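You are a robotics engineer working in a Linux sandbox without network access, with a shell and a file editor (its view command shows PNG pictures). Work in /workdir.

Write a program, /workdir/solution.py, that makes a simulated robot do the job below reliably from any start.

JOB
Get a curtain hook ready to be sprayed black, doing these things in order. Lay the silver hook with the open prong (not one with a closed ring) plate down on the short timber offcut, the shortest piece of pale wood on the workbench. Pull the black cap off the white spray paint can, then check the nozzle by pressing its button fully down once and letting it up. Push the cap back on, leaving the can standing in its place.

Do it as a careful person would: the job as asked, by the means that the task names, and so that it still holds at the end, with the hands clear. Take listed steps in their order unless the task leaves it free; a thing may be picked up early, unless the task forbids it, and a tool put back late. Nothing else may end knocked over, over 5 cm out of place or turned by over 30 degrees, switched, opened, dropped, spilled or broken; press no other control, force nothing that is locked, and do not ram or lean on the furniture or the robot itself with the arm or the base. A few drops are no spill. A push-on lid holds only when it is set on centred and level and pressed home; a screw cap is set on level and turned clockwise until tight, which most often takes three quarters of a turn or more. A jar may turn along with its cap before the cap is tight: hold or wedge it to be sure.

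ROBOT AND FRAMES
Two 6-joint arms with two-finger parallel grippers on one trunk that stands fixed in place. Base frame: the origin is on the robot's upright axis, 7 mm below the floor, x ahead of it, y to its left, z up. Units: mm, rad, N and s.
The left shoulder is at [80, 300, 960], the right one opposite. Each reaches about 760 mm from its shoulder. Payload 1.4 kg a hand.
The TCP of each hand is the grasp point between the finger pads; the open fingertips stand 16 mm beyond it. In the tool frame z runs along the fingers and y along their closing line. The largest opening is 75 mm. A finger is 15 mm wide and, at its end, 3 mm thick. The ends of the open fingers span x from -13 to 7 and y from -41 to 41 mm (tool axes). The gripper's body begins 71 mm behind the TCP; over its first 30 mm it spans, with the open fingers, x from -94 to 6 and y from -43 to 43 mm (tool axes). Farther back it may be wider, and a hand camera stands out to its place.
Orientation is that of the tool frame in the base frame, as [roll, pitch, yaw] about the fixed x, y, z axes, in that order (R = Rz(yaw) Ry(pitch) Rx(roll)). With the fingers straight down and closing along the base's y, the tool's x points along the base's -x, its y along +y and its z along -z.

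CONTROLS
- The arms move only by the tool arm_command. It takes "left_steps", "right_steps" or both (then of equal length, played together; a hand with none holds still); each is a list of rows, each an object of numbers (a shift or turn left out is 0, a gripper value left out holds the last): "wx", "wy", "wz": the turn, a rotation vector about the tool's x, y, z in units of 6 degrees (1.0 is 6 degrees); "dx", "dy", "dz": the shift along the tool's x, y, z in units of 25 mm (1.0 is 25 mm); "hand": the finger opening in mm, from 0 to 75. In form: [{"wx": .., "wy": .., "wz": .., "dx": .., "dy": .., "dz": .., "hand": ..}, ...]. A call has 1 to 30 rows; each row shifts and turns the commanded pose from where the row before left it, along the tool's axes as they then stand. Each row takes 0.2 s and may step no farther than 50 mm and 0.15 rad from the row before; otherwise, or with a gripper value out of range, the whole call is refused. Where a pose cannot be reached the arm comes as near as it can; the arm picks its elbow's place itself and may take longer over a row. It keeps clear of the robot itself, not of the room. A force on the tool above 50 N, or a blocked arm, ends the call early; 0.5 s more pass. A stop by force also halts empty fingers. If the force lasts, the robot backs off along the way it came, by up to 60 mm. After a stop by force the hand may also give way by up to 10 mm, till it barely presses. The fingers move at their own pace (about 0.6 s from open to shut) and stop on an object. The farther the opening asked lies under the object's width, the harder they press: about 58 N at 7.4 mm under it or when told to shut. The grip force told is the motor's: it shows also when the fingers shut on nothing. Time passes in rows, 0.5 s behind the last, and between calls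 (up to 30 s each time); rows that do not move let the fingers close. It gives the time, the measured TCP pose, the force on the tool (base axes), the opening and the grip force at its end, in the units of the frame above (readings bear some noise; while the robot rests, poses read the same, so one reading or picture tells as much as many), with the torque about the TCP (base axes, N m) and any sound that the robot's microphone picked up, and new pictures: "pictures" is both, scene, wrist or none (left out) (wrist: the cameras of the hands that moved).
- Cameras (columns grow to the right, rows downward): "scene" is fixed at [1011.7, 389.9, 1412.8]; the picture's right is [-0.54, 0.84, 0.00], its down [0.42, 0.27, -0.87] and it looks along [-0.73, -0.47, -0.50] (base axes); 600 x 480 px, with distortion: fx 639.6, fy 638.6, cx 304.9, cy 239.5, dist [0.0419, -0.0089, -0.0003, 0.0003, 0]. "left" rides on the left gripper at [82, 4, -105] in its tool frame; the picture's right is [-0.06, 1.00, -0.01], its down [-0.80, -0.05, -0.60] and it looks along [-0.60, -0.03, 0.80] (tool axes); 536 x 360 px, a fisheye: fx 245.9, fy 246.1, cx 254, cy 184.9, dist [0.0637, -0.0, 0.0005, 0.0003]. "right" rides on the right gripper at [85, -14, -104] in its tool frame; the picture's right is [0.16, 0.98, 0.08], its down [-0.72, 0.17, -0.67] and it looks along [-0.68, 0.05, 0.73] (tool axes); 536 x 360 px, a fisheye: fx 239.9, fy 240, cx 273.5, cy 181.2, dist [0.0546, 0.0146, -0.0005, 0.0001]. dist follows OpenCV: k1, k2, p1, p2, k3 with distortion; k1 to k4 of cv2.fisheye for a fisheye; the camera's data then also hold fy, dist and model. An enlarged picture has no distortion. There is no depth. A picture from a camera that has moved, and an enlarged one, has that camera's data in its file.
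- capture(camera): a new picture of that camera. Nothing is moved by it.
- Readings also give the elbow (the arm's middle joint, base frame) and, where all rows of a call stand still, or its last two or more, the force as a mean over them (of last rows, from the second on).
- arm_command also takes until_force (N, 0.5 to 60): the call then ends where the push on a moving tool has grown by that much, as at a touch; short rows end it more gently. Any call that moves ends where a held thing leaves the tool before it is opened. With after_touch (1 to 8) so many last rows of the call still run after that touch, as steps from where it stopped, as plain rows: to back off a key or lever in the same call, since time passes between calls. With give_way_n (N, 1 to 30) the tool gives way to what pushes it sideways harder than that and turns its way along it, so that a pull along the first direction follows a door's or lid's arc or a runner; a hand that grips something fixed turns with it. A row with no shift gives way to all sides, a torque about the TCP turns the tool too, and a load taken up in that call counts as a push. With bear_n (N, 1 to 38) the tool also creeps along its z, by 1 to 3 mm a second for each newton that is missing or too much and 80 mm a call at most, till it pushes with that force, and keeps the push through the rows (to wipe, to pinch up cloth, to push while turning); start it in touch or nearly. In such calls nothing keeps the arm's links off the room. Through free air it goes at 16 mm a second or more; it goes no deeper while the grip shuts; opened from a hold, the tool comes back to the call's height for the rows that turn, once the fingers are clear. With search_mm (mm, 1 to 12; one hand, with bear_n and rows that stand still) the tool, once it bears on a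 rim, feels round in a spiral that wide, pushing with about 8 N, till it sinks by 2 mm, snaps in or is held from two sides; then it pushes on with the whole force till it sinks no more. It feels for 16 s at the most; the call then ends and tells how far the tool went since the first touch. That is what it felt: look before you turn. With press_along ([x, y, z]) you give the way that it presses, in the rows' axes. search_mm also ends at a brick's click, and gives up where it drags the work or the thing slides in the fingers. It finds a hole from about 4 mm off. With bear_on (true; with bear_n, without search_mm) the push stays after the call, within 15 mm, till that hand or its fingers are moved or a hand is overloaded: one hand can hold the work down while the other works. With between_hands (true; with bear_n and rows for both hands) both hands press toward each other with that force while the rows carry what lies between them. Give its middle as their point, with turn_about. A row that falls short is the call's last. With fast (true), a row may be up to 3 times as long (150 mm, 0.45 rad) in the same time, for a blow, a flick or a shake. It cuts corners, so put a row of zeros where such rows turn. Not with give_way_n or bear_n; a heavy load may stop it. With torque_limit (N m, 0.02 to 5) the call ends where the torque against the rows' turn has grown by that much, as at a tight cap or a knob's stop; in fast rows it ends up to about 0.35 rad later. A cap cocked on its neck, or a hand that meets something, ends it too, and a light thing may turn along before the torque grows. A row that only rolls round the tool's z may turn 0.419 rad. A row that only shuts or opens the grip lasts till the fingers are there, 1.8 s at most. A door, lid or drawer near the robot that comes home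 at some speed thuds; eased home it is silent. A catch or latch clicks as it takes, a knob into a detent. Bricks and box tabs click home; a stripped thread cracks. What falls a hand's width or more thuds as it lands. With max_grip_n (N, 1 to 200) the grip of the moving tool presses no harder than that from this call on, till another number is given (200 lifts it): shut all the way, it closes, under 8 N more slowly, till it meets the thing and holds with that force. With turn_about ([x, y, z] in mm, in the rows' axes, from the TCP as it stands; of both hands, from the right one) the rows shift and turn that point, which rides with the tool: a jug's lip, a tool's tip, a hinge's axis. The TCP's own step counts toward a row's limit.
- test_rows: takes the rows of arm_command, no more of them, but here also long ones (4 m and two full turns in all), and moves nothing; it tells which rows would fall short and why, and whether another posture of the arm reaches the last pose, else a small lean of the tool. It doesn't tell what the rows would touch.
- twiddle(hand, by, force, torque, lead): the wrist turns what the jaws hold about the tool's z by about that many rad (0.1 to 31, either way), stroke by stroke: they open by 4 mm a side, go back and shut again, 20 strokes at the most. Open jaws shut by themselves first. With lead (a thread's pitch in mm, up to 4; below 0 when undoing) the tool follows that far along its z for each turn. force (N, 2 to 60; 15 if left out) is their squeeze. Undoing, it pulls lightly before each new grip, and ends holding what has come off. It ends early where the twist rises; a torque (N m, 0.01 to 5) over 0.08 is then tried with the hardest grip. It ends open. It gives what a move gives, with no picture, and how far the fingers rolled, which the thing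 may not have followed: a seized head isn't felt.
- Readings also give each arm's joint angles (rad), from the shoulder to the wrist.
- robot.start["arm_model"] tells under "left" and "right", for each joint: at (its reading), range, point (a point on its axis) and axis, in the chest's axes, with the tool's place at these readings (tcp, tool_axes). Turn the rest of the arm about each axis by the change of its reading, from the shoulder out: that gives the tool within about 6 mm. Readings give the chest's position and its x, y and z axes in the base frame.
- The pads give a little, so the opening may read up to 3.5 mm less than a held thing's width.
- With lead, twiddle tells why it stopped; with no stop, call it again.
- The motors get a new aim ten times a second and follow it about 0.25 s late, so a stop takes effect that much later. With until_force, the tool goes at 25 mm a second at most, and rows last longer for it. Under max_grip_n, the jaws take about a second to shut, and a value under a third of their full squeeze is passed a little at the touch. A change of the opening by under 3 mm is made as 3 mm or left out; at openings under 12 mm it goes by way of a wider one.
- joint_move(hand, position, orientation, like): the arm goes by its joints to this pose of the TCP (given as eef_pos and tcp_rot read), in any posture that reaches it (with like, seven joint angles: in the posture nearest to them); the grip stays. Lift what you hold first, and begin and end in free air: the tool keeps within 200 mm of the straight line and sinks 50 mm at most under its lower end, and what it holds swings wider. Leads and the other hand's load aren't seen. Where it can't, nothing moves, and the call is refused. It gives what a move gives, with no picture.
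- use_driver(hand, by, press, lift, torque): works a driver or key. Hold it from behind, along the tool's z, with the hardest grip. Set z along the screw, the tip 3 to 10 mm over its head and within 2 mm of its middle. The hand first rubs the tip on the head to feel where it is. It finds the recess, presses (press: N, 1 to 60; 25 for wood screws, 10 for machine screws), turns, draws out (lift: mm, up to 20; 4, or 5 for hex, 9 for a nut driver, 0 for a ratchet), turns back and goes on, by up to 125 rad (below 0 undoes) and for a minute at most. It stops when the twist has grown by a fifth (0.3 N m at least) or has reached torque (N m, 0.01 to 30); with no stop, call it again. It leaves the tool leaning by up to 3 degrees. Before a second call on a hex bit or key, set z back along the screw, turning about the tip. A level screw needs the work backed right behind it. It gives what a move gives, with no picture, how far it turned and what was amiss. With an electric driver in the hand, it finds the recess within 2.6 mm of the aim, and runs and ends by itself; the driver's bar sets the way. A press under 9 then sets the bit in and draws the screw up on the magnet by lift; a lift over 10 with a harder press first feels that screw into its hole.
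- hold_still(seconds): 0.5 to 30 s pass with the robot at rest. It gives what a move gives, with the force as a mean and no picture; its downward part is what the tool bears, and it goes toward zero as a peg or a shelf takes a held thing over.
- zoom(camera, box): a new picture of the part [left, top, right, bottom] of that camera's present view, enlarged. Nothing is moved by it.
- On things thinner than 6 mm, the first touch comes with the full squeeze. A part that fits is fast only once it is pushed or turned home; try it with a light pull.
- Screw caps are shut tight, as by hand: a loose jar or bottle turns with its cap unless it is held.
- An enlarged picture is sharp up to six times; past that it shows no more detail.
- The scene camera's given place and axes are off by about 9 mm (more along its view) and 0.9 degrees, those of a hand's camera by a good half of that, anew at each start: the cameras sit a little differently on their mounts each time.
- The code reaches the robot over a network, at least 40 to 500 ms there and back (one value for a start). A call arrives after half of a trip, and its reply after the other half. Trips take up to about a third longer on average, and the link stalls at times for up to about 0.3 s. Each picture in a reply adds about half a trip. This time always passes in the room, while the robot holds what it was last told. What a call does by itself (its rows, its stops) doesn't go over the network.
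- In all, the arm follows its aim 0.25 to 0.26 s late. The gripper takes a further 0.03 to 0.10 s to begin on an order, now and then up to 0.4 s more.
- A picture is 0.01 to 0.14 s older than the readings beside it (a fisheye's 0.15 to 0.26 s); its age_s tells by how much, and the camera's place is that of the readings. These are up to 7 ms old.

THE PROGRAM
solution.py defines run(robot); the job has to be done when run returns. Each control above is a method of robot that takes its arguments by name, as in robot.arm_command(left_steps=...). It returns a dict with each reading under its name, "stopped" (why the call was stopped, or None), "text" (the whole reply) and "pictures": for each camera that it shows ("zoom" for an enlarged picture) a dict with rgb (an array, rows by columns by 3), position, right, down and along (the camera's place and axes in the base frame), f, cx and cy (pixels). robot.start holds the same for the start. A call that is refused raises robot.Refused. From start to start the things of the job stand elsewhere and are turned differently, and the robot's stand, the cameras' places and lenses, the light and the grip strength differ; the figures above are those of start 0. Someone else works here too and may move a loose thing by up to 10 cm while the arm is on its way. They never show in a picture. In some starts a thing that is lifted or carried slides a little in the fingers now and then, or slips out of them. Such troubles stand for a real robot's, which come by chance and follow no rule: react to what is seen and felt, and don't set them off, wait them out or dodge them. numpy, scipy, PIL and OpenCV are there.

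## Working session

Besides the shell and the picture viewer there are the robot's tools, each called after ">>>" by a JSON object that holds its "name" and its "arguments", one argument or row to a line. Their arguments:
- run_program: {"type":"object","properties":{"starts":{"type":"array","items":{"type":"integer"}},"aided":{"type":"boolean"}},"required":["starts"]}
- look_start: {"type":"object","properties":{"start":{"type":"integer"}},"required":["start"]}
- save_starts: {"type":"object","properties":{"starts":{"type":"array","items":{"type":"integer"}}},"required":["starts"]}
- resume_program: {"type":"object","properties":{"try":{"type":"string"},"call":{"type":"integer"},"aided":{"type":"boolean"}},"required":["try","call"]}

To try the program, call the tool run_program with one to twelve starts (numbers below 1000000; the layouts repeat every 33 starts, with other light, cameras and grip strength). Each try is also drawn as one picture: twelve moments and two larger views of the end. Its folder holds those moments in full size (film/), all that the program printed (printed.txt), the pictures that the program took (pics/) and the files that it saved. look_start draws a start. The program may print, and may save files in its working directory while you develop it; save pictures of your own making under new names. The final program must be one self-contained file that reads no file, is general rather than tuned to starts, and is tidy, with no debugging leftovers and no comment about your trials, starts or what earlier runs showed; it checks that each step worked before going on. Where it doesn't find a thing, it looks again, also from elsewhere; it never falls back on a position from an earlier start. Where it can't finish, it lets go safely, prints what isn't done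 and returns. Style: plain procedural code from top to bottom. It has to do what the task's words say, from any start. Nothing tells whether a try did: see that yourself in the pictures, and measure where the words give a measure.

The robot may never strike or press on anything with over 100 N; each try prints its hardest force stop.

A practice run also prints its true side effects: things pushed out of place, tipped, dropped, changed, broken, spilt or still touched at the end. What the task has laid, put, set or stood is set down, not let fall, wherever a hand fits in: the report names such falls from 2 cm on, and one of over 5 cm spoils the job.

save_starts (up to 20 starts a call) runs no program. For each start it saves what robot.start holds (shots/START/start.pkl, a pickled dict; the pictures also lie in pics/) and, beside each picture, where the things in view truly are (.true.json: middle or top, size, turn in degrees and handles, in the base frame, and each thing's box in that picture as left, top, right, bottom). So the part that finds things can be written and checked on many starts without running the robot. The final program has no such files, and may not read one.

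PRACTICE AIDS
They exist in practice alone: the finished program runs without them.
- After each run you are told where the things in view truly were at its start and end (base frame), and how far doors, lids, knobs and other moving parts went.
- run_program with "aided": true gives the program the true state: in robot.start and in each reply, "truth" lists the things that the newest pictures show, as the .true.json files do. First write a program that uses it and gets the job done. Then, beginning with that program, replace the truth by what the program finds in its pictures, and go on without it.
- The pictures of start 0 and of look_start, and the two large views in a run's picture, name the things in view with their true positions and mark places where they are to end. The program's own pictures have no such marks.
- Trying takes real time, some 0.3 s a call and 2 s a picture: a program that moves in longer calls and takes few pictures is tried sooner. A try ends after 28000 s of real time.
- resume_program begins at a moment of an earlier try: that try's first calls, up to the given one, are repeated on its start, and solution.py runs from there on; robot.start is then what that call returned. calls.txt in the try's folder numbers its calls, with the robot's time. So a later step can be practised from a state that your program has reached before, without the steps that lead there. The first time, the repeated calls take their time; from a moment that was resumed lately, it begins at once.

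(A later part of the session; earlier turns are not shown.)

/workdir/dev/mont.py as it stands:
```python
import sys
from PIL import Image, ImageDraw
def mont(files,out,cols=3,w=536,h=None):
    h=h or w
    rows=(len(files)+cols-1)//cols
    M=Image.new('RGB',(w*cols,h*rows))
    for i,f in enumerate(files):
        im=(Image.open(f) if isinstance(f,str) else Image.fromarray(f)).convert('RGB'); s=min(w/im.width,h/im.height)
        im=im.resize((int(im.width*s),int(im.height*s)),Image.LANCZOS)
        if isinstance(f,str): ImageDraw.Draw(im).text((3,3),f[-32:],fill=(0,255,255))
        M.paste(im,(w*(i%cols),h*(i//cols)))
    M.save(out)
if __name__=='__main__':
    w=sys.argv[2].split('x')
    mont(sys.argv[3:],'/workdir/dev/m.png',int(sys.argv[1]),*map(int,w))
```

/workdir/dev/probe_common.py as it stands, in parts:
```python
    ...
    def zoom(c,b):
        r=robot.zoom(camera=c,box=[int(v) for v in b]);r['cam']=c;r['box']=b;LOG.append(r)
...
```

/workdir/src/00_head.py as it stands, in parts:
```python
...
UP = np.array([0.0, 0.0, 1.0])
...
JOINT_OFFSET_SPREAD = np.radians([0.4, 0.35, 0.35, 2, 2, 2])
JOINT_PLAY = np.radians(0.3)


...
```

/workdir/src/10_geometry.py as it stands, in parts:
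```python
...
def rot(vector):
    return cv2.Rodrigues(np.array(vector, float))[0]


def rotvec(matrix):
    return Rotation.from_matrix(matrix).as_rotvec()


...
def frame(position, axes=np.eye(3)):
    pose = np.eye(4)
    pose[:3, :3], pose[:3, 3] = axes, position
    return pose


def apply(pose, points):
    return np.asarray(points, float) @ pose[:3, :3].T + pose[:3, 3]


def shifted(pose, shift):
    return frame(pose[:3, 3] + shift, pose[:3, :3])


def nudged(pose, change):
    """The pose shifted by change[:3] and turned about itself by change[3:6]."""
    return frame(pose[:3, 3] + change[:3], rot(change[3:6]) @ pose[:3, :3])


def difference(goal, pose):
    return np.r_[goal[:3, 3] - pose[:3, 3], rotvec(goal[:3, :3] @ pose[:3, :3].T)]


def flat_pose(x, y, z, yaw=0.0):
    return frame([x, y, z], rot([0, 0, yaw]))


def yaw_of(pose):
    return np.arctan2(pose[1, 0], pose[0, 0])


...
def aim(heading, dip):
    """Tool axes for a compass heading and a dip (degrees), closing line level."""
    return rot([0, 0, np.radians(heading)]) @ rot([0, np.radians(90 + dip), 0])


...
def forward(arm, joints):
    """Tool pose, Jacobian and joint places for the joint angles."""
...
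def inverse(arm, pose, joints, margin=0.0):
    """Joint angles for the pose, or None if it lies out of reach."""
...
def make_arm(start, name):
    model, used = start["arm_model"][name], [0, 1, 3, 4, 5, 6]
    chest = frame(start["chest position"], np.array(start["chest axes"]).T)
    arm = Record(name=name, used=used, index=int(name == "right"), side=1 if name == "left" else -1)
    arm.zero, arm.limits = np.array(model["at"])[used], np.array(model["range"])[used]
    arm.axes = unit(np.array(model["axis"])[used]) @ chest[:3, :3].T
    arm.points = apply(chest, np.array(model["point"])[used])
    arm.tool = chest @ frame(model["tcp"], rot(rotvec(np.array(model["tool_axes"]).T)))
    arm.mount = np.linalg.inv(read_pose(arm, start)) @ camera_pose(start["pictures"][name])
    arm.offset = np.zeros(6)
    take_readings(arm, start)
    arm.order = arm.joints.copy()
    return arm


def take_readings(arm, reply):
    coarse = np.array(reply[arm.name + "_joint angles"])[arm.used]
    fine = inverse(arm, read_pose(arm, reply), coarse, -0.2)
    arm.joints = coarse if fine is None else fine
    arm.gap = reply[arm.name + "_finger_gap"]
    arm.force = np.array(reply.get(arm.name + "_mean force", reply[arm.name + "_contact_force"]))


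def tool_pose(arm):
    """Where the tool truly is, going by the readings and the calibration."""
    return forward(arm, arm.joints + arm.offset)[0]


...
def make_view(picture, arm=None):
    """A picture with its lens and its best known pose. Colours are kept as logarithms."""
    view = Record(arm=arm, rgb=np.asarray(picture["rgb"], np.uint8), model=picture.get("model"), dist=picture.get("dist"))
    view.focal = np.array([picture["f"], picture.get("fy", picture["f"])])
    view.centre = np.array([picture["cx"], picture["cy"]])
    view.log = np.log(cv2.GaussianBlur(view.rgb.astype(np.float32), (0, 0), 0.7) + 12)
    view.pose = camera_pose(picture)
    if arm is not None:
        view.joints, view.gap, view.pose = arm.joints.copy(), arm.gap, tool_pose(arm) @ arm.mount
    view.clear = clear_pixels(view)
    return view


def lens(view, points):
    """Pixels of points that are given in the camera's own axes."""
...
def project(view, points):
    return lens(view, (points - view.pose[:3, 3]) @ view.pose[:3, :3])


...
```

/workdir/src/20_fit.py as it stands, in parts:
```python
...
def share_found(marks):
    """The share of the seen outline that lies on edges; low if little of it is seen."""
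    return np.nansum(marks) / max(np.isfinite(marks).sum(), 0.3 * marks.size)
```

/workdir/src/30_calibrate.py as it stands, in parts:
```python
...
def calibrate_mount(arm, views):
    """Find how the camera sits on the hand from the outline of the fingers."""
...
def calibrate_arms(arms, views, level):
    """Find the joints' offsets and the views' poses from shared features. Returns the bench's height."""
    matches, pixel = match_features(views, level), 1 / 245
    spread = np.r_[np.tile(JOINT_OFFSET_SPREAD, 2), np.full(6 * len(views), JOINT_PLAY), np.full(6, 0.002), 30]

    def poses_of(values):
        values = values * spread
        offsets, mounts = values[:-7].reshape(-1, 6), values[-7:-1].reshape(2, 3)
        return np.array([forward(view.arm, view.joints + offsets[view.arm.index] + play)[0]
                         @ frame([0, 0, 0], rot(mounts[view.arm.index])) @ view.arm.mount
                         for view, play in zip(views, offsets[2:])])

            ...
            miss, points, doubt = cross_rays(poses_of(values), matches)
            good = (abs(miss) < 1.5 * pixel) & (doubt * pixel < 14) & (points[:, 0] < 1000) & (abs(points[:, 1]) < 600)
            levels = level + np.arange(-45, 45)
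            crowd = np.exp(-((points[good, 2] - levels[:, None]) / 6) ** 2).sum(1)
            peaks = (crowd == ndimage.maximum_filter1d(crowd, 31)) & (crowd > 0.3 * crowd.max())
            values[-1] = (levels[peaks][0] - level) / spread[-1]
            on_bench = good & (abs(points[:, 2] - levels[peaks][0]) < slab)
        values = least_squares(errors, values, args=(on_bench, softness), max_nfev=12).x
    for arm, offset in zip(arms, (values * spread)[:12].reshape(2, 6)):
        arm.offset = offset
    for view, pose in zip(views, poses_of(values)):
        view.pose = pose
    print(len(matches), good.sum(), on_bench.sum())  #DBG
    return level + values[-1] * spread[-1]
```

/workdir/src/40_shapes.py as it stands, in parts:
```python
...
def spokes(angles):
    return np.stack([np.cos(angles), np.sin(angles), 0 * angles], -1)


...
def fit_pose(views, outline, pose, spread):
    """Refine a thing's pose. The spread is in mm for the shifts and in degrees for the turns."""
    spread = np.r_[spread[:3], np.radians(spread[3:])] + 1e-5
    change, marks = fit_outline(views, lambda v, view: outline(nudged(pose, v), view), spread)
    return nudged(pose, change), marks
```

```bash
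cd /workdir && python3 - <<'E'
s=open('src/00_head.py').read()
s=s.replace("JOINT_PLAY = np.radians(0.3)\n","JOINT_PLAY = np.radians([0.1, 0.07, 0.1, 0.02, 0.03, 0.03])\nJOINT_FRICTION = np.array([0.005, 0.008, 0.008, 0.008, 0.008, 0.008])  # rad by which a joint trails its order\nJOINT_STIFFNESS = np.array([80e3, 80e3, 80e3, 10e3, 10e3, 10e3])  # N mm / rad\n")
open('src/00_head.py','w').write(s)
s=open('src/30_calibrate.py').read()
s=s.replace("np.full(6 * len(views), JOINT_PLAY)","np.full(6 * len(views), 0.0015)")
open('src/30_calibrate.py','w').write(s)
s=open('src/10_geometry.py').read()
s=s.replace("""    arm.offset = np.zeros(6)
    take_readings(arm, start)
""","""    arm.joints, arm.offset, arm.play, arm.push = arm.zero, np.zeros(6), np.zeros(6), np.zeros(6)
    arm.lag = np.array([-JOINT_FRICTION, JOINT_FRICTION])
    take_readings(arm, start)
""")
s=s.replace("""    arm.joints = coarse if fine is None else fine
""","""    joints = coarse if fine is None else fine
    arm.play, arm.joints = np.clip(arm.play + arm.joints - joints, -JOINT_PLAY, JOINT_PLAY), joints
""")
s=s.replace('''def tool_pose(arm):
    """Where the tool truly is, going by the readings and the calibration."""
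    return forward(arm, arm.joints + arm.offset)[0]
''','''def true_joints(arm):
    return arm.joints + arm.play + arm.offset


def tool_pose(arm):
    """Where the tool truly is, going by the readings and the calibration."""
    return forward(arm, true_joints(arm))[0]
''')
s=s.replace("arm.joints.copy(), arm.gap, tool_pose","arm.joints + arm.play, arm.gap, tool_pose")
open('src/10_geometry.py','w').write(s)
E
cat > src/70_move.py <<'E'


# ---------------------------------------------------------------- moving

class Trouble(Exception):
    """A step did not work out."""


def rows_through(arm, orders):
    poses = [forward(arm, order)[0] for order in [arm.order] + orders]
    steps = [np.linalg.inv(a) @ b for a, b in zip(poses, poses[1:])]
    return [dict(zip(("dx", "dy", "dz", "wx", "wy", "wz"),
                     np.r_[step[:3, 3] / 25, np.degrees(rotvec(step[:3, :3])) / 6].tolist())) for step in steps]


def send(job, plans, gap=None, **options):
    """Play each (arm, joint orders) plan, one row for each order. Returns why it stopped early, if it did."""
    steps = {arm.name + "_steps": rows_through(arm, orders) for arm, orders in plans}
    if gap is not None:
        for rows in steps.values():
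            rows[0]["hand"] = float(gap)
    reply = job.robot.arm_command(**steps, **options)
    for arm in job.arms:
        take_readings(arm, reply)
    stopped = reply["stopped"] or ("out of reach" if "out of reach" in reply["text"] else None)
    for arm, orders in plans:
        arm.order = orders[-1]
        if stopped:
            arm.order, arm.push = arm.joints + arm.lag.mean(0), np.zeros(6)
    if stopped: print("STOP", reply["text"][:400])  #DBG
    job.reply = reply  #DBG
    return stopped


def stride(job, arm, pose, pace):
    """One straight move. Orders lead the joints by the lag that they last showed in that direction."""
    start, joints, before = tool_pose(arm), true_joints(arm), arm.joints
    change = difference(pose, start)
    count = int(np.clip(1.6 * max(np.linalg.norm(change[:3]), 330 * np.linalg.norm(change[3:])) / pace + 1, 2, 30))
    order, orders, ways, last = arm.order - arm.push, [], np.zeros(6), joints
    for share in (1 - np.cos(np.linspace(0, np.pi, count + 1)[1:])) / 2:
        joints = inverse(arm, nudged(start, share * change), joints, -0.03)
        if joints is None:
            raise Trouble("a pose is out of reach")
        moving = abs(joints - last) > [0.0006, 0.0006, 0.0006, 0.0015, 0.002, 0.004]
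        ways, last = np.where(moving, np.sign(joints - last), ways), np.where(moving, joints, last)
        order = np.where(moving, joints - arm.offset + ways * JOINT_PLAY + np.where(ways > 0, *arm.lag[::-1]), order)
        orders.append(np.clip(order + arm.push, arm.limits[:, 0] + 0.01, arm.limits[:, 1] - 0.01))
    stopped = send(job, [(arm, orders)])
    if stopped:
        raise Trouble(f"the {arm.name} arm stopped: {stopped}")
    surprise = arm.order - arm.push - arm.joints - np.where(ways > 0, *arm.lag[::-1])
    far = abs(arm.joints - before) > 0.04
    arm.lag = np.clip(arm.lag + surprise * np.array([(ways < 0) | far, (ways > 0) | far]), -0.06, 0.06)


def move(job, arm, pose, pace=25, within=np.inf):
    """Go straight to a pose at about pace mm a row, and close in on it till it is within so many mm."""
    for _ in range(6):
        stride(job, arm, pose, pace)
        miss = difference(pose, tool_pose(arm))
        trace(job, arm, "move", miss)  #DBG
        if np.linalg.norm(miss * [1, 1, 1, 60, 60, 60]) < within:
            break


def grip(job, arm, gap, force=200):
    send(job, [(arm, [arm.order] * 4)], gap, max_grip_n=force)
    trace(job, arm, "grip")  #DBG


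def bear(job, loads, rows=3):
    """Ramp each (arm, force) load up or down by leading the soft joints, with the pose left as it is."""
    plans = []
    for arm, force in loads:
        push = forward(arm, true_joints(arm))[1][:3].T @ force / JOINT_STIFFNESS
        rows = max(rows, int(abs(push - arm.push).sum() / 0.07) + 1)
        plans.append((arm, arm.order + push - arm.push))
        arm.push = push
    return send(job, [(arm, list(np.linspace(arm.order, end, rows + 1)[1:]) + [end] * 2) for arm, end in plans])


def look(job, arm):
    return make_view(job.robot.capture(camera=arm.name)["pictures"][arm.name], arm)


def look_at(job, arm, point, radius):
    """An enlarged picture of a ball in space, or of the whole view if the ball is not in it."""
    point = apply(np.linalg.inv(tool_pose(arm) @ arm.mount), point)
    middle, size = lens(arm.lens, point), np.array(arm.lens.clear.shape[::-1])
    half = max(arm.lens.focal[0] * np.arctan2(radius, np.linalg.norm(point)), 30)
    if (middle < 10).any() or (middle > size - 10).any():
        return look(job, arm)
    half = np.minimum(half, np.minimum(middle, size - middle))
    box = np.r_[middle - half, middle + half].round().astype(int).tolist()
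    return make_view(job.robot.zoom(camera=arm.name, box=box)["pictures"]["zoom"], arm)
E
python3 - <<'E'
import pickle,numpy as np
L=pickle.load(open('/workdir/runs/007_start0/log.pkl','rb'))+pickle.load(open('/workdir/runs/006_start4/log.pkl','rb'))
for r in L:
    if 'zoom' in r['pictures'] and r['cam']!='scene':
        p=r['pictures']['zoom'];print(r['cam'],np.array(r['box']).astype(int),p['rgb'].shape,p['f'],p['cx'],p['cy'], 'tan range',np.round([-p['cx']/p['f'],(536-p['cx'])/p['f'],-p['cy']/p['f'],(536-p['cy'])/p['f']],2))
print(L[3]['text']);print(L[3].keys())
E
```

```text
left [130  70 379 319] (536, 536, 3) 449.0 266.6 244.0 tan range [-0.59  0.6  -0.54  0.65]
left [130  70 379 319] (536, 536, 3) 449.0 266.6 244.0 tan range [-0.59  0.6  -0.54  0.65]
left [214  38 319 144] (536, 536, 3) 1054.4 205.8 712.2 tan range [-0.2   0.31 -0.68 -0.17]
left [102  84 235 217] (536, 536, 3) 824.8 600.1 406.6 tan range [-0.73 -0.08 -0.49  0.16]
left [207 147 276 216] (536, 536, 3) 1884.4 365.6 294.5 tan range [-0.19  0.09 -0.16  0.13]
right [168  56 404 292] (536, 536, 3) 463.8 235.2 286.7 tan range [-0.51  0.65 -0.62  0.54]
right [168  56 404 292] (536, 536, 3) 463.8 235.2 286.7 tan range [-0.51  0.65 -0.62  0.54]
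right [202  57 364 219] (536, 536, 3) 709.0 234.2 416.1 tan range [-0.33  0.43 -0.59  0.17]
left [160 110 350 260] (536, 536, 3) 672.7 259.9 262.1 tan range [-0.39  0.41 -0.39  0.41]
left [160 110 350 260] (536, 536, 3) 672.7 259.9 262.1 tan range [-0.39  0.41 -0.39  0.41]
left [160 110 350 260] (536, 536, 3) 672.7 259.9 262.1 tan range [-0.39  0.41 -0.39  0.41]
left [160 110 350 260] (536, 536, 3) 672.7 259.9 262.1 tan range [-0.39  0.41 -0.39  0.41]
left [160 110 350 260] (536, 536, 3) 672.7 259.9 262.1 tan range [-0.39  0.41 -0.39  0.41]
right [170   0 370 220] (536, 536, 3) 476.9 246.0 469.5 tan range [-0.52  0.61 -0.98  0.14]
right [170   0 370 220] (536, 536, 3) 476.9 246.0 469.5 tan range [-0.52  0.61 -0.98  0.14]
right [220   0 320 100] (536, 536, 3) 950.5 229.3 893.0 tan range [-0.24  0.32 -0.94 -0.38]
right [  0   0 536 360] (536, 536, 3) 124.9 267.8 267.8 tan range [-2.14  2.15 -2.14  2.15]
right [100   0 436 150] (536, 536, 3) 275.1 255.0 441.3 tan range [-0.93  1.02 -1.6   0.34]
t: 5.5
left_eef_pos: [397.5, 302.8, 1055.3]
left_tcp_rot: [3.14, 0.304, -3.141]
left_contact_force: [-0.8, -1.1, -2.8]
left_mean force: [-0.53, -0.1, -2.12]
left_moment: [0.03, -0.05, -0.02]
left_finger_gap: 75.1
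left_grip_force: 0.0
left_joint angles: [-0.007, 0.182, 0.0, 1.316, 1.34, 1.571, -0.007]
left_elbow: [127.9, 300.0, 1220.0]
right_eef_pos: [395.6, -299.7, 944.0]
right_tcp_rot: [3.136, 0.056, 3.14]
right_contact_force: [-0.4, -0.3, -1.3]
right_mean force: [-0.19, -0.29, -1.94]
right_moment: [0.03, -0.08, 0.01]
right_finger_gap: 75.1
right_grip_force: 0.0
right_joint angles: [-0.002, 0.365, 0.0, 1.525, 1.194, 1.566, -0.002]
right_elbow: [174.0, -300.0, 1207.1]
right joints allow a turn about the tool's z of: [2.094, -2.094]
chest position: [-0.1, 0.0, 959.9]
chest axes: [[1.0, 0.0, 0.0], [0.0, 1.0, 0.0], [0.0, 0.0, 1.0]]
dict_keys(['stopped', 'text', 't', 'left_eef_pos', 'left_tcp_rot', 'left_contact_force', 'left_mean force', 'left_moment', 'left_finger_gap', 'left_grip_force', 'left_joint angles', 'left_elbow', 'right_eef_pos', 'right_tcp_rot', 'right_contact_force', 'right_mean force', 'right_moment', 'right_finger_gap', 'right_grip_force', 'right_joint angles', 'right_elbow', "right joints allow a turn about the tool's z of", 'chest position', 'chest axes', 'truth', 'pictures', 'cmd'])
```

```bash
cd /workdir && python3 - <<'E'
s=open('src/30_calibrate.py').read()
s=s.replace("""    for arm, offset in zip(arms, (values * spread)[:12].reshape(2, 6)):
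        arm.offset = offset
    for view, pose in zip(views, poses_of(values)):
        view.pose = pose
""","""    for view, pose in zip(views, poses_of(values)):
        view.pose = pose
    for arm, offset, turn in zip(arms, (values * spread)[:12].reshape(2, 6), (values * spread)[-7:-1].reshape(2, 3)):
        arm.offset, arm.mount = offset, frame([0, 0, 0], rot(turn)) @ arm.mount
""")
open('src/30_calibrate.py','w').write(s)
s=open('src/10_geometry.py').read()
s=s.replace("    arm.order = arm.joints.copy()\n","    arm.order, arm.lens = arm.joints, make_view(start[\"pictures\"][name], arm)\n")
open('src/10_geometry.py','w').write(s)
E
cat > src/80_survey.py <<'E'


# ---------------------------------------------------------------- surveying the bench

def heading_of(pose):
    return np.degrees(np.arctan2(-pose[0, 1], pose[1, 1]))


def lookout(arm, number):
    x, y, heading, dip = LOOKOUTS[number]
    return frame([x, arm.side * y, TRAVEL_HEIGHT], aim(arm.side * heading, dip))


def survey(job):
    """Raise both hands, take pictures from the lookouts and calibrate by them."""
    views, close_ups = [], []
    for arm in job.arms:
        (x, y), heading = tool_pose(arm)[:2, 3], heading_of(tool_pose(arm))
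        move(job, arm, frame([x, y, 950], aim(heading, 86)))
        views.append(look(job, arm))
        move(job, arm, frame([x, y, TRAVEL_HEIGHT - 20], aim(heading, 60 if x > 450 else 72)))
    for arm in job.arms:
        for number in range(len(LOOKOUTS)):
            move(job, arm, lookout(arm, number), 40)
            views.append(look(job, arm))
            if number % 2 == 0:
                close_ups.append(look_at(job, arm, apply(tool_pose(arm), [0, 0, -5]), 70))
        if not calibrate_mount(arm, [view for view in close_ups + views if view.arm is arm]):
            raise Trouble(f"the {arm.name} camera does not show its fingers")
    job.bench = calibrate_arms(job.arms, views, BENCH_GUESS)
    return views
E
cat >> src/00_head.py <<'E'

BENCH_GUESS, TRAVEL_HEIGHT = 800.0, 1080.0
LOOKOUTS = [(350, 400, 5, 70), (410, 300, 0, 64), (370, 110, -20, 66), (340, 200, -10, 70)]  # x, y, heading, dip
E
cat > dev/dbg.py <<'E'


import pickle, time, traceback
class Tap:
    def __init__(s, r): s.r=r; s.start=r.start; s.Refused=r.Refused; s.log=[('start',{},r.start)]; s.truth={}; s.note(r.start)
    def note(s,r):
        for t in r.get('truth',[]) or []:
            s.truth[t['name'] if t['name'] in('open hook','timber offcut','spray paint can','spray can cap','glue bottle') or 'moves' in t else (t['name'],tuple(np.round(np.array(t['centre'])/20)))]=t
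    def __getattr__(s,n):
        def f(**k):
            r=getattr(s.r,n)(**k); s.log.append((n,k,r)); s.note(r); return r
        return f
SNAPS=[]
def trace(job,arm,what,miss=np.zeros(6)):
    r=job.reply;P=tool_pose(arm)
    print('#%d %.1f'%(len(job.robot.log)-1,r['t']),arm.name[0],what,P[:3,3],'miss',miss[:3],np.degrees(miss[3:]),'F',arm.force,'gap',arm.gap,r[arm.name+'_grip_force'],*[(k,v) for k,v in r.items() if 'sound' in k or 'heard' in k])
def snap(job,label,views,outline,pose,marks):
    print('   fit',len(SNAPS),label,pose[:3,3],'up',np.degrees(pose[:2,2]),'yaw %.1f share %.2f'%(np.degrees(yaw_of(pose)),share_found(marks)))
    v=views[0];im=(255*(v.rgb/255.)**.7).astype('u1');px=project(v,outline(pose,v)[:,:3])
    for (u,w),m in zip(px,marks[0]):
        if abs(u)<5000 and abs(w)<5000: cv2.circle(im,(int(round(u)),int(round(w))),1,(0,128,255) if np.isnan(m) else (0,255,0) if m else (255,0,0),-1)
    cv2.imwrite('fit%03d_%s.jpg'%(len(SNAPS),label),im[...,::-1])
    SNAPS.append((label,[slim(v) for v in views],pose))
def slim(v):
    d=dict(vars(v));d.pop('log');d['clear']=d['clear'].astype('u1')
    if v.arm: d['arm']=Record(**{k:x for k,x in vars(v.arm).items() if k!='lens'})
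    return d
def true_pose(job,name):
    t=job.robot.truth[name]; return flat_pose(*t['centre'][:2],t['foot_top_z'][0],np.radians(t['yaw']))
_run=run
def run(robot):
    np.set_printoptions(precision=1,suppress=True,linewidth=250)
    tap=Tap(robot);t0=time.process_time()
    try: _run(tap)
    except Exception: print(traceback.format_exc())
    finally:
        for n,k,r in tap.log[1:]:
            for p in r.get('pictures',{}).values(): p['rgb']=None
        pickle.dump((tap.log,SNAPS),open('log.pkl','wb'));print('cpu %.0f calls %d'%(time.process_time()-t0,len(tap.log)))
E
cat > dev/build.sh <<'E'
#!/bin/bash
# dev/build.sh [extra.py]  -> debug build;  dev/build.sh final -> clean build
cd /workdir
if [ "$1" = final ]; then cat src/*.py | grep -v '#DBG' > solution.py; else cat src/*.py $1 dev/dbg.py > solution.py; fi
python3 -m pyflakes solution.py 2>/dev/null || python3 -c "compile(open('solution.py').read(),'s','exec')"
E
chmod +x dev/build.sh
cat > dev/exp1.py <<'E'

def side_grasp(base,heading,dip,height,back):
    return frame(base[:3,3]+UP*height-back*spokes(np.radians(heading)),aim(heading,dip))
def run(robot):
    job=Record(robot=robot,arms=[make_arm(robot.start,n) for n in('left','right')]);L,R=job.arms
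    views=survey(job)
    can=true_pose(job,'spray paint can');print(can[:3,3],job.bench);can[2,3]=job.bench
    can,m=fit_pose(views,capped_can_outline,can,[10,10,1,.3,.3,0]);snap(job,'can',views,capped_can_outline,can,m)
    def see(arm,can,h,r,sp):
        v=[look_at(job,arm,can[:3,3]+UP*h,r)]
        can,m=fit_pose(v,capped_can_outline,flat_pose(*can[:3,3]),[sp,sp,2,.4,.4,0]);snap(job,'can',v,capped_can_outline,can,m);return can
    move(job,R,lookout(R,0),40)
    g=(-50,5,110,3);way=-62*spokes(np.radians(g[0]))+UP*40
    P=shifted(side_grasp(can,*g),way)
    move(job,L,shifted(P,UP*(1080-P[2,3])),40)
    move(job,L,P,25,3)
    c=can
    for s in(1,.6,.3,0):
        c=see(L,c,100,90,4 if s==1 else 2)
        move(job,L,shifted(side_grasp(c,*g),way*s),12,1)
    c=see(L,c,100,90,2)
    grip(job,L,0)
    c=see(L,c,100,90,2)
    g=(40,60,186,0);way=-55*aim(*g[:2])[:,2]
    P=shifted(side_grasp(can,*g),way)
    move(job,R,shifted(P,UP*20),40)
    move(job,R,P,25,3)
    c=can
    for s in(1,.6,.3,0):
        c=see(R,c,170,60,4 if s==1 else 2)
        move(job,R,shifted(side_grasp(flat_pose(*apply(c,UP*186)-UP*186),*g),way*s),12,1)
    c=see(R,c,170,60,2)
    grip(job,R,0)
    c=see(R,c,170,60,2)
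    z0=tool_pose(R)[2,3]-tool_pose(L)[2,3]
    for F in range(3,34,3):
        bear(job,[(L,-UP*(F+3)),(R,UP*F)]);trace(job,L,'pull %d'%F);trace(job,R,'pull')
        if tool_pose(R)[2,3]-tool_pose(L)[2,3]>z0+8: break
    print(job.reply['text'])
    look(job,R);look(job,L)
    bear(job,[(L,0*UP)]);R.push*=0
    move(job,R,shifted(tool_pose(R),UP*30),12)
    look(job,R)
    look_at(job,R,can[:3,3]+UP*170,40)
    print([t for t in job.robot.truth.values() if 'spray' in t['name'] or 'nozzle' in t['name']])
    grip(job,L,75)
    move(job,L,shifted(tool_pose(L),-70*spokes(np.radians(-50))+UP*40),12)
    move(job,L,side_grasp(can,-50,35,200,110),25)
    look(job,L);look_at(job,L,can[:3,3]+UP*170,45);look_at(job,L,can[:3,3]+UP*190,90)
E
dev/build.sh dev/exp1.py
```

```text
(no output)
```

>>> {"name": "run_program", "arguments": {
  "starts": [31],
  "aided": true
}}

```text
start 31: the program ran to its end; ended at 115 s after 97 calls; force stops 0; side effects: spray can/cap is still touched; picture: runs/008_start31/film.png
truly, at the start (base frame, mm): open hook middle [577.0, 197.0, 833.0], turned 150.0 degrees; timber offcut middle [540.0, 37.0, 829.0], turned 123.0 degrees; spray paint can middle [531.0, -137.0, 899.0], turned 102.0 degrees; glue bottle middle [555.0, -324.0, 897.0], turned 49.0 degrees; spray can cap middle [531.0, -137.0, 993.0], turned 102.0 degrees; pilot bit middle [684.0, -259.0, 867.0], turned -77.0 degrees; bit block middle [684.0, -259.0, 827.0], turned -77.0 degrees; long driver bit middle [694.0, -298.0, 857.0], turned -77.0 degrees; ring hook middle [734.0, 166.0, 820.0], turned -99.0 degrees; wood screw middle [657.0, -41.0, 813.0], turned -33.0 degrees; hook ring middle [756.0, 163.0, 815.0], turned to -7.0 degrees (shut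 -7.0, open 187.0); drill battery middle [760.0, -122.0, 839.0], turned -89.0 degrees; ring hook middle [747.0, 72.0, 820.0], turned -71.0 degrees; blue cordless drill middle [771.0, -122.0, 976.0], turned -89.0 degrees; drill battery middle [798.0, -452.0, 839.0], turned -131.0 degrees; wood screw middle [729.0, -32.0, 813.0], turned 168.0 degrees
truly, at the end (base frame, mm): open hook middle [577.0, 197.0, 833.0], turned 150.0 degrees; timber offcut middle [540.0, 37.0, 829.0], turned 123.0 degrees; spray paint can middle [530.0, -136.0, 899.0], turned 102.0 degrees; spray button middle [530.0, -136.0, 999.0], slid to -0.0 (shut 0.0, open 4.0); spray can cap middle [542.0, -131.0, 1068.0], turned 102.0 degrees; blue cordless drill middle [771.0, -122.0, 976.0], turned -89.0 degrees; blue drill speed switch middle [778.0, -122.0, 1085.0], slid to 0.0 (shut 0.0, open 13.0); blue drill direction switch middle [785.0, -127.0, 1007.0], slid to 5.0 (shut -5.0, open 5.0); wood screw middle [657.0, -41.0, 813.0], turned -33.0 degrees; glue bottle middle [555.0, -324.0, 897.0], turned 49.0 degrees; blue drill trigger middle [807.0, -122.0, 984.0], slid to -0.0 (shut 0.0, open 9.0); pilot bit middle [684.0, -259.0, 867.0], turned -77.0 degrees; bit block middle [684.0, -259.0, 827.0], turned -77.0 degrees; blue drill clutch collar middle [853.0, -121.0, 1050.0], turned to 120.0 degrees (shut 0.0, open 300.0); blue drill lamp switch middle [802.0, -115.0, 891.0], slid to 0.0 (shut 0.0, open 13.0); drill battery middle [760.0, -122.0, 839.0], turned -89.0 degrees
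truly, parts that move: hook ring turns from -7 (shut) to 187 (open) degrees: -7 at the start, -7 to -7 on the way, -7 at the end; blue drill direction switch slides from -5 (shut) to 5 (open) mm: 5 at the start, 5 to 5 on the way, 5 at the end; blue drill lamp switch slides from 0 (shut) to 13 (open) mm: 0 at the start, 0 to 0 on the way, 0 at the end; blue drill speed switch slides from 0 (shut) to 13 (open) mm: 0 at the start, 0 to 0 on the way, 0 at the end; blue drill trigger slides from 0 (shut) to 9 (open) mm: -0 at the start, -0 to -0 on the way, -0 at the end; blue drill clutch collar turns from 0 (shut) to 300 (open) degrees: 120 at the start, 120 to 120 on the way, 120 at the end; spray button slides from 0 (shut) to 4 (open) mm: -0 at the start, -0 to -0 on the way, -0 at the end
12 can [ 529.7 -128.3  805.5] up [ 0.1 -0.1] yaw 0.0 share 0.56
#83 98.8 l pull 3 [ 526.6 -134.   920.1] miss [0. 0. 0.] [0. 0. 0.] F [ 3.9 -2.7  4.4] gap 64.8 56.0
#83 98.8 r pull [ 532.  -126.8  990.1] miss [0. 0. 0.] [0. 0. 0.] F [3.1 0.8 0.2] gap 66.8 56.4
#84 100.4 l pull 6 [ 526.2 -134.1  918.6] miss [0. 0. 0.] [0. 0. 0.] F [ 5.3 -4.3  6.9] gap 64.8 55.9
#84 100.4 r pull [ 532.1 -126.8  991.5] miss [0. 0. 0.] [0. 0. 0.] F [ 5.2  2.1 -1.2] gap 66.8 55.6
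#85 102.1 l pull 9 [ 524.6 -133.   915.1] miss [0. 0. 0.] [0. 0. 0.] F [ 4.7 -4.3  9.6] gap 64.8 56.6 ('heard', 'pop')
#85 102.1 r pull [ 546.8 -119.9 1034.6] miss [0. 0. 0.] [0. 0. 0.] F [-1.1 -0.2 -1. ] gap 66.8 55.7 ('heard', 'pop')
t: 102.1
left_eef_pos: [519.2, -142.6, 925.4]
left_tcp_rot: [-3.102, 1.505, 2.31]
left_contact_force: [5.2, -3.6, 9.6]
left_mean force: [4.74, -4.28, 9.57]
left_moment: [0.09, 0.22, -0.04]
left_finger_gap: 64.8
left_grip_force: 56.6
left_joint angles: [0.731, 0.791, 0.0, 1.71, -0.864, 1.433, -0.007]
left_elbow: [214.1, 160.9, 1146.0]
right_eef_pos: [550.7, -127.5, 1037.5]
right_tcp_rot: [-3.028, 0.665, -2.356]
right_contact_force: [1.7, 0.5, 0.8]
right_mean force: [-1.09, -0.23, -1.0]
right_moment: [-0.03, 0.01, 0.01]
right_finger_gap: 66.8
right_grip_force: 55.7
right_joint angles: [0.311, 0.583, 0.0, 0.934, 0.974, 1.391, -0.375]
right_elbow: [217.0, -249.0, 1180.1]
left joints allow a turn about the tool's z of: [1.92, -2.094]
right joints allow a turn about the tool's z of: [2.443, -1.571]
chest position: [0.1, 0.1, 959.9]
chest axes: [[1.0, 0.0, 0.0001], [0.0, 1.0, 0.0], [-0.0001, 0.0, 1.0]]
heard: pop
#89 106.7 r move [ 544.2 -120.5 1066. ] miss [ 2.6  0.6 -1.4] [-0.  -0.2 -0.1] F [-5.8 -2.4 -3.9] gap 66.8 55.7
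[{'name': 'spray paint can', 'centre': [529.0, -136.0, 899.0], 'size': [66.0, 66.0, 179.0], 'yaw': 102.0, 'tilt': 0, 'foot_top_z': [810.0, 989.0]}, {'name': 'spray can cap', 'centre': [542.0, -131.0, 1068.0], 'size': [69.0, 67.0, 42.0], 'yaw': 102.0, 'tilt': 8, 'foot_top_z': [1042.0, 1095.0]}, {'name': 'spray button', 'centre': [529.0, -136.0, 999.0], 'moves': 'slides', 'axis': [0.0, 0.0, -1.0], 'now': -0.0, 'shut_open': [0.0, 4.0]}]
#92 108.6 l grip [ 526.1 -133.2  921.7] miss [0. 0. 0.] [0. 0. 0.] F [ 2.1 -1.4 -1.2] gap 74.8 0.3
#93 111.5 l move [480.1 -79.9 961.4] miss [1.  0.3 0.3] [ 0.2  0.1 -0.1] F [ 1.5 -1.1 -0.7] gap 74.8 0.1
#94 114.5 l move [ 455.8  -44.1 1002.9] miss [ 0.2 -1.5  2.9] [-0.4 -0.5  0.1] F [-4.   3.4 -1.3] gap 74.8 0.0
cpu 14 calls 98
```

```bash
cd /workdir && head -100 runs/008_start31/printed.txt | grep -v pull | cut -c1-170 | sed -n '13,95p'; cd runs/008_start31; python3 ../../dev/mont.py 4 450x400 $(ls pics/*.png | tail -6) fit001* fit004* fit007* fit011* $(ls film/* | tail -2)
```

```text
3358 1387 737
[ 531. -137.  810.] 808.5012547945514
   fit 0 can [ 526.7 -129.9  805.8] up [ 0.1 -0.3] yaw 102.0 share 0.85
#27 38.3 r move [ 347.6 -398.1 1080.1] miss [ 2.4 -1.9 -0.1] [ 0.1 -0.3 -0. ] F [-2.5  2.2 -1.7] gap 75.0 0.0
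#28 42.6 l move [ 488.1  -77.5 1085.5] miss [-3.2 -2.5 -5.5] [ 0.1  0.2 -0.1] F [-4.7  3.4 -0.3] gap 75.0 0.0
#29 45.1 l move [486.8 -79.5 955.4] miss [-1.9 -0.6  0.5] [ 0.   0.3 -0.3] F [0.3 0.1 2. ] gap 75.0 0.0
   fit 1 can [ 529.7 -136.   812.2] up [0.5 0.2] yaw -0.0 share 0.75
#31 46.4 l move [487.7 -85.8 959.1] miss [ 0.2 -0.4  3.1] [-0.4 -0.1 -0.3] F [ 0.1  0.7 -3.4] gap 75.0 0.1
#32 47.5 l move [487.5 -86.8 959.9] miss [0.5 0.5 2.3] [-0.4 -0.2  0. ] F [-0.4  0.4 -2.1] gap 75.0 0.0
#33 48.5 l move [487.2 -86.2 960.8] miss [ 0.7 -0.   1.4] [-0.1  0.1  0. ] F [ 2.9 -2.9 -0.8] gap 75.0 0.0
#34 49.6 l move [487.5 -86.  960.8] miss [ 0.5 -0.2  1.4] [-0.3 -0.1 -0.1] F [-0.6  0.6 -2.9] gap 75.0 0.0
#35 50.7 l move [488.  -86.  962.8] miss [-0.1 -0.2 -0.7] [-0.1  0.3 -0.1] F [ 0.7 -0.1 -2.2] gap 75.0 0.0
   fit 2 can [ 530.2 -135.   810.7] up [0.4 0.4] yaw -0.0 share 0.75
#37 52.6 l move [ 503.7 -105.5  947.3] miss [ 0.6  1.3 -2.6] [0.4 0.3 0.1] F [-6.4  5.5  2.6] gap 75.0 0.0
#38 53.6 l move [ 504.2 -104.6  945.3] miss [ 0.2  0.5 -0.6] [-0.  -0.2 -0.1] F [-2.4  1.7  0.5] gap 75.0 0.1
   fit 3 can [ 529.5 -134.9  810.3] up [0.5 0.2] yaw -0.0 share 0.77
#40 55.2 l move [ 515.  -118.7  930.2] miss [0.6 0.3 2.1] [ 0.1 -0.3  0.1] F [-5.7  6.   2.8] gap 75.0 0.1
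#41 56.2 l move [ 515.7 -119.2  933.7] miss [-0.2  0.8 -1.4] [0.3 0.2 0. ] F [-0.7  0.3 -2.2] gap 75.0 0.0
#42 57.3 l move [ 515.8 -118.8  934.8] miss [-0.2  0.4 -2.5] [0.3 0.2 0.2] F [ 3.1 -3.9 -2.6] gap 75.0 0.0
#43 58.4 l move [ 515.3 -119.   933.7] miss [ 0.2  0.7 -1.4] [0.2 0.1 0.2] F [-2.   1.8  0.8] gap 75.0 0.0
#44 59.4 l move [ 514.8 -118.4  930.3] miss [ 0.8 -0.   2.1] [-0.1 -0.3  0.1] F [-0.6  0.2  1.4] gap 75.0 0.0
#45 60.5 l move [ 515.9 -118.3  930.6] miss [-0.3 -0.1  1.7] [-0.4 -0.4 -0.2] F [ 3.  -2.5 -3.8] gap 75.0 0.1
   fit 4 can [ 528.9 -135.   811.9] up [0.6 0.2] yaw -0.0 share 0.72
#47 62.0 l move [ 527.  -131.2  920.5] miss [-0.  -1.6  1.4] [-0.1 -0.   0. ] F [-3.9  4.7  2. ] gap 75.0 0.1
#48 63.1 l move [ 527.4 -133.6  923.1] miss [-0.4  0.8 -1.2] [0.1 0.2 0.2] F [-3.5  4.   0.6] gap 75.0 0.1
#49 64.2 l move [ 527.7 -133.2  921.6] miss [-0.8  0.4  0.2] [-0.2 -0.1 -0.3] F [ 3.6 -1.2 -1.5] gap 75.0 0.0
   fit 5 can [ 528.5 -135.6  812.1] up [0.6 0.2] yaw -0.0 share 0.70
#51 66.1 l grip [ 527.6 -133.4  921.5] miss [0. 0. 0.] [0. 0. 0.] F [ 2.7 -1.7 -0. ] gap 64.8 56.1
   fit 6 can [ 528.3 -135.8  812. ] up [0.6 0.2] yaw -0.0 share 0.64
#53 69.4 r move [ 507.7 -149.1 1060.7] miss [-2.   1.5 -1.2] [-0.3 -0.1  0.1] F [0.8 0.8 0.7] gap 75.0 0.1
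#54 70.5 r move [ 505.5 -147.3 1039.8] miss [ 0.1 -0.3 -0.3] [ 0.1  0.2 -0.2] F [8.4 2.  4.2] gap 75.0 0.1
   fit 7 can [ 529.5 -126.8  805. ] up [ 0.4 -0.3] yaw 0.0 share 0.50
#56 71.8 r move [ 508.  -146.1 1039.5] miss [ 2.   0.8 -0.9] [0.  0.1 0.1] F [-5.3 -2.4 -2.5] gap 75.0 0.0
#57 72.9 r move [ 509.5 -145.4 1035.3] miss [0.4 0.  3.3] [ 0.1 -0.2  0.2] F [-6.2 -2.3 -3. ] gap 75.0 0.2
#58 74.0 r move [ 510.8 -145.4 1038.8] miss [-0.9  0.  -0.2] [ 0.  -0.1  0.2] F [-3.7 -0.8 -2.4] gap 75.0 0.1
   fit 8 can [ 529.5 -128.   805.4] up [ 0.1 -0.4] yaw 0.0 share 0.52
#60 75.5 r move [ 517.6 -140.7 1015.1] miss [-0.5  0.8  4.9] [-0.1 -0.4 -0.1] F [ 1.6 -0.2  2.1] gap 75.0 0.0
#61 76.5 r move [ 517.8 -139.5 1026.1] miss [-0.7 -0.4 -6.1] [-0.3  0.7 -0.2] F [ 1.3 -0.2 -1.1] gap 75.0 0.1
#62 77.6 r move [ 518.2 -138.2 1019.4] miss [-1.1 -1.6  0.5] [ 0.1  0.3 -0.2] F [4.7 0.6 4.2] gap 75.0 0.1
#63 78.7 r move [ 514.7 -139.2 1018.2] miss [ 2.4 -0.7  1.8] [-0.1 -0.5 -0.3] F [5.3 1.9 1.1] gap 75.0 0.1
#64 79.7 r move [ 515.8 -141.2 1018.1] miss [1.3 1.4 1.8] [ 0.1 -0.3  0. ] F [-5.2 -0.4 -2.8] gap 75.0 0.0
#65 80.8 r move [ 519.8 -139.1 1024.4] miss [-2.7 -0.8 -4.4] [-0.   0.6 -0.1] F [-5.7 -2.4 -3.2] gap 75.0 0.1
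   fit 9 can [ 528.5 -126.2  804.7] up [ 0.5 -0.5] yaw 0.0 share 0.51
#67 82.3 r move [ 516.4 -135.5  996.7] miss [7.3 2.2 8.3] [ 0.6 -1.6 -0.3] F [-3.  -1.5 -0.3] gap 75.0 0.0
#68 83.4 r move [ 526.8 -132.1 1010.7] miss [-3.1 -1.1 -5.7] [-0.2  1.  -0. ] F [-6.5 -3.1 -3.1] gap 75.0 0.1
#69 84.5 r move [ 522.  -134.1  996.2] miss [1.7 0.9 8.7] [ 0.5 -1.   0.4] F [-9.  -3.4 -4.6] gap 75.0 0.0
#70 85.8 r move [ 528.2 -131.6 1016.5] miss [ -4.5  -1.6 -11.5] [-0.4  1.6 -0.3] F [8.4 3.8 3.5] gap 75.0 0.1
#71 86.8 r move [ 518.  -135.8  997.6] miss [5.6 2.6 7.3] [ 0.3 -1.4 -0.1] F [6.5 2.5 2.7] gap 75.0 0.1
#72 87.9 r move [ 529.3 -131.  1012.3] miss [-5.6 -2.2 -7.4] [-0.6  1.5  0. ] F [-7.3 -3.1 -2.6] gap 75.0 0.1
   fit 10 can [ 528.6 -126.7  804.2] up [ 0.5 -0.4] yaw 0.0 share 0.46
#74 89.5 r move [ 527.4 -130.4  989.8] miss [2.7 2.5 0.4] [ 0.5 -0.3  0.1] F [-2.8 -1.8  0.8] gap 74.8 0.1
#75 90.5 r move [ 531.9 -127.5  990.2] miss [-1.8 -0.5  0. ] [ 0.1  0.4 -0.1] F [-10.6  -3.3  -4.6] gap 75.0 0.1
#76 91.6 r move [ 532.1 -128.3  988.3] miss [-2.   0.3  1.9] [-0.3  0.5  0.1] F [8.8 1.7 2.6] gap 74.8 0.2
#77 92.6 r move [ 527.7 -128.7  990.3] miss [ 2.4  0.7 -0.1] [ 0.1 -0.5 -0. ] F [-8.5 -3.5 -3.7] gap 75.0 0.1
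#78 93.7 r move [ 531.9 -126.3  990.2] miss [-1.7 -1.7 -0. ] [-0.1  0.2 -0.2] F [-1.9 -1.5  0.2] gap 75.0 0.2
#79 94.7 r move [ 532.2 -126.5  990.3] miss [-2.1 -1.5 -0.1] [-0.3  0.3 -0.2] F [7.1 3.1 3.4] gap 74.8 0.1
   fit 11 can [ 530.3 -128.3  804.8] up [0.1 0. ] yaw -0.0 share 0.49
#81 96.7 r grip [ 532.  -126.8  990.1] miss [0. 0. 0.] [0. 0. 0.] F [-0.6  0.3  0.8] gap 66.8 55.8
   fit 12 can [ 529.7 -128.3  805.5] up [ 0.1 -0.1] yaw 0.0 share 0.56
t: 102.1
left_eef_pos: [519.2, -142.6, 925.4]
left_tcp_rot: [-3.102, 1.505, 2.31]
left_contact_force: [5.2, -3.6, 9.6]
left_mean force: [4.74, -4.28, 9.57]
left_moment: [0.09, 0.22, -0.04]
left_finger_gap: 64.8
left_grip_force: 56.6
left_joint angles: [0.731, 0.791, 0.0, 1.71, -0.864, 1.433, -0.007]
left_elbow: [214.1, 160.9, 1146.0]
right_eef_pos: [550.7, -127.5, 1037.5]
right_tcp_rot: [-3.028, 0.665, -2.356]
right_contact_force: [1.7, 0.5, 0.8]
right_mean force: [-1.09, -0.23, -1.0]
right_moment: [-0.03, 0.01, 0.01]
right_finger_gap: 66.8
right_grip_force: 55.7
right_joint angles: [0.311, 0.583, 0.0, 0.934, 0.974, 1.391, -0.375]
right_elbow: [217.0, -249.0, 1180.1]
left joints allow a turn about the tool's z of: [1.92, -2.094]
right joints allow a turn about the tool's z of: [2.443, -1.571]
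chest position: [0.1, 0.1, 959.9]
chest axes: [[1.0, 0.0, 0.0001], [0.0, 1.0, 0.0], [-0.0001, 0.0, 1.0]]
```

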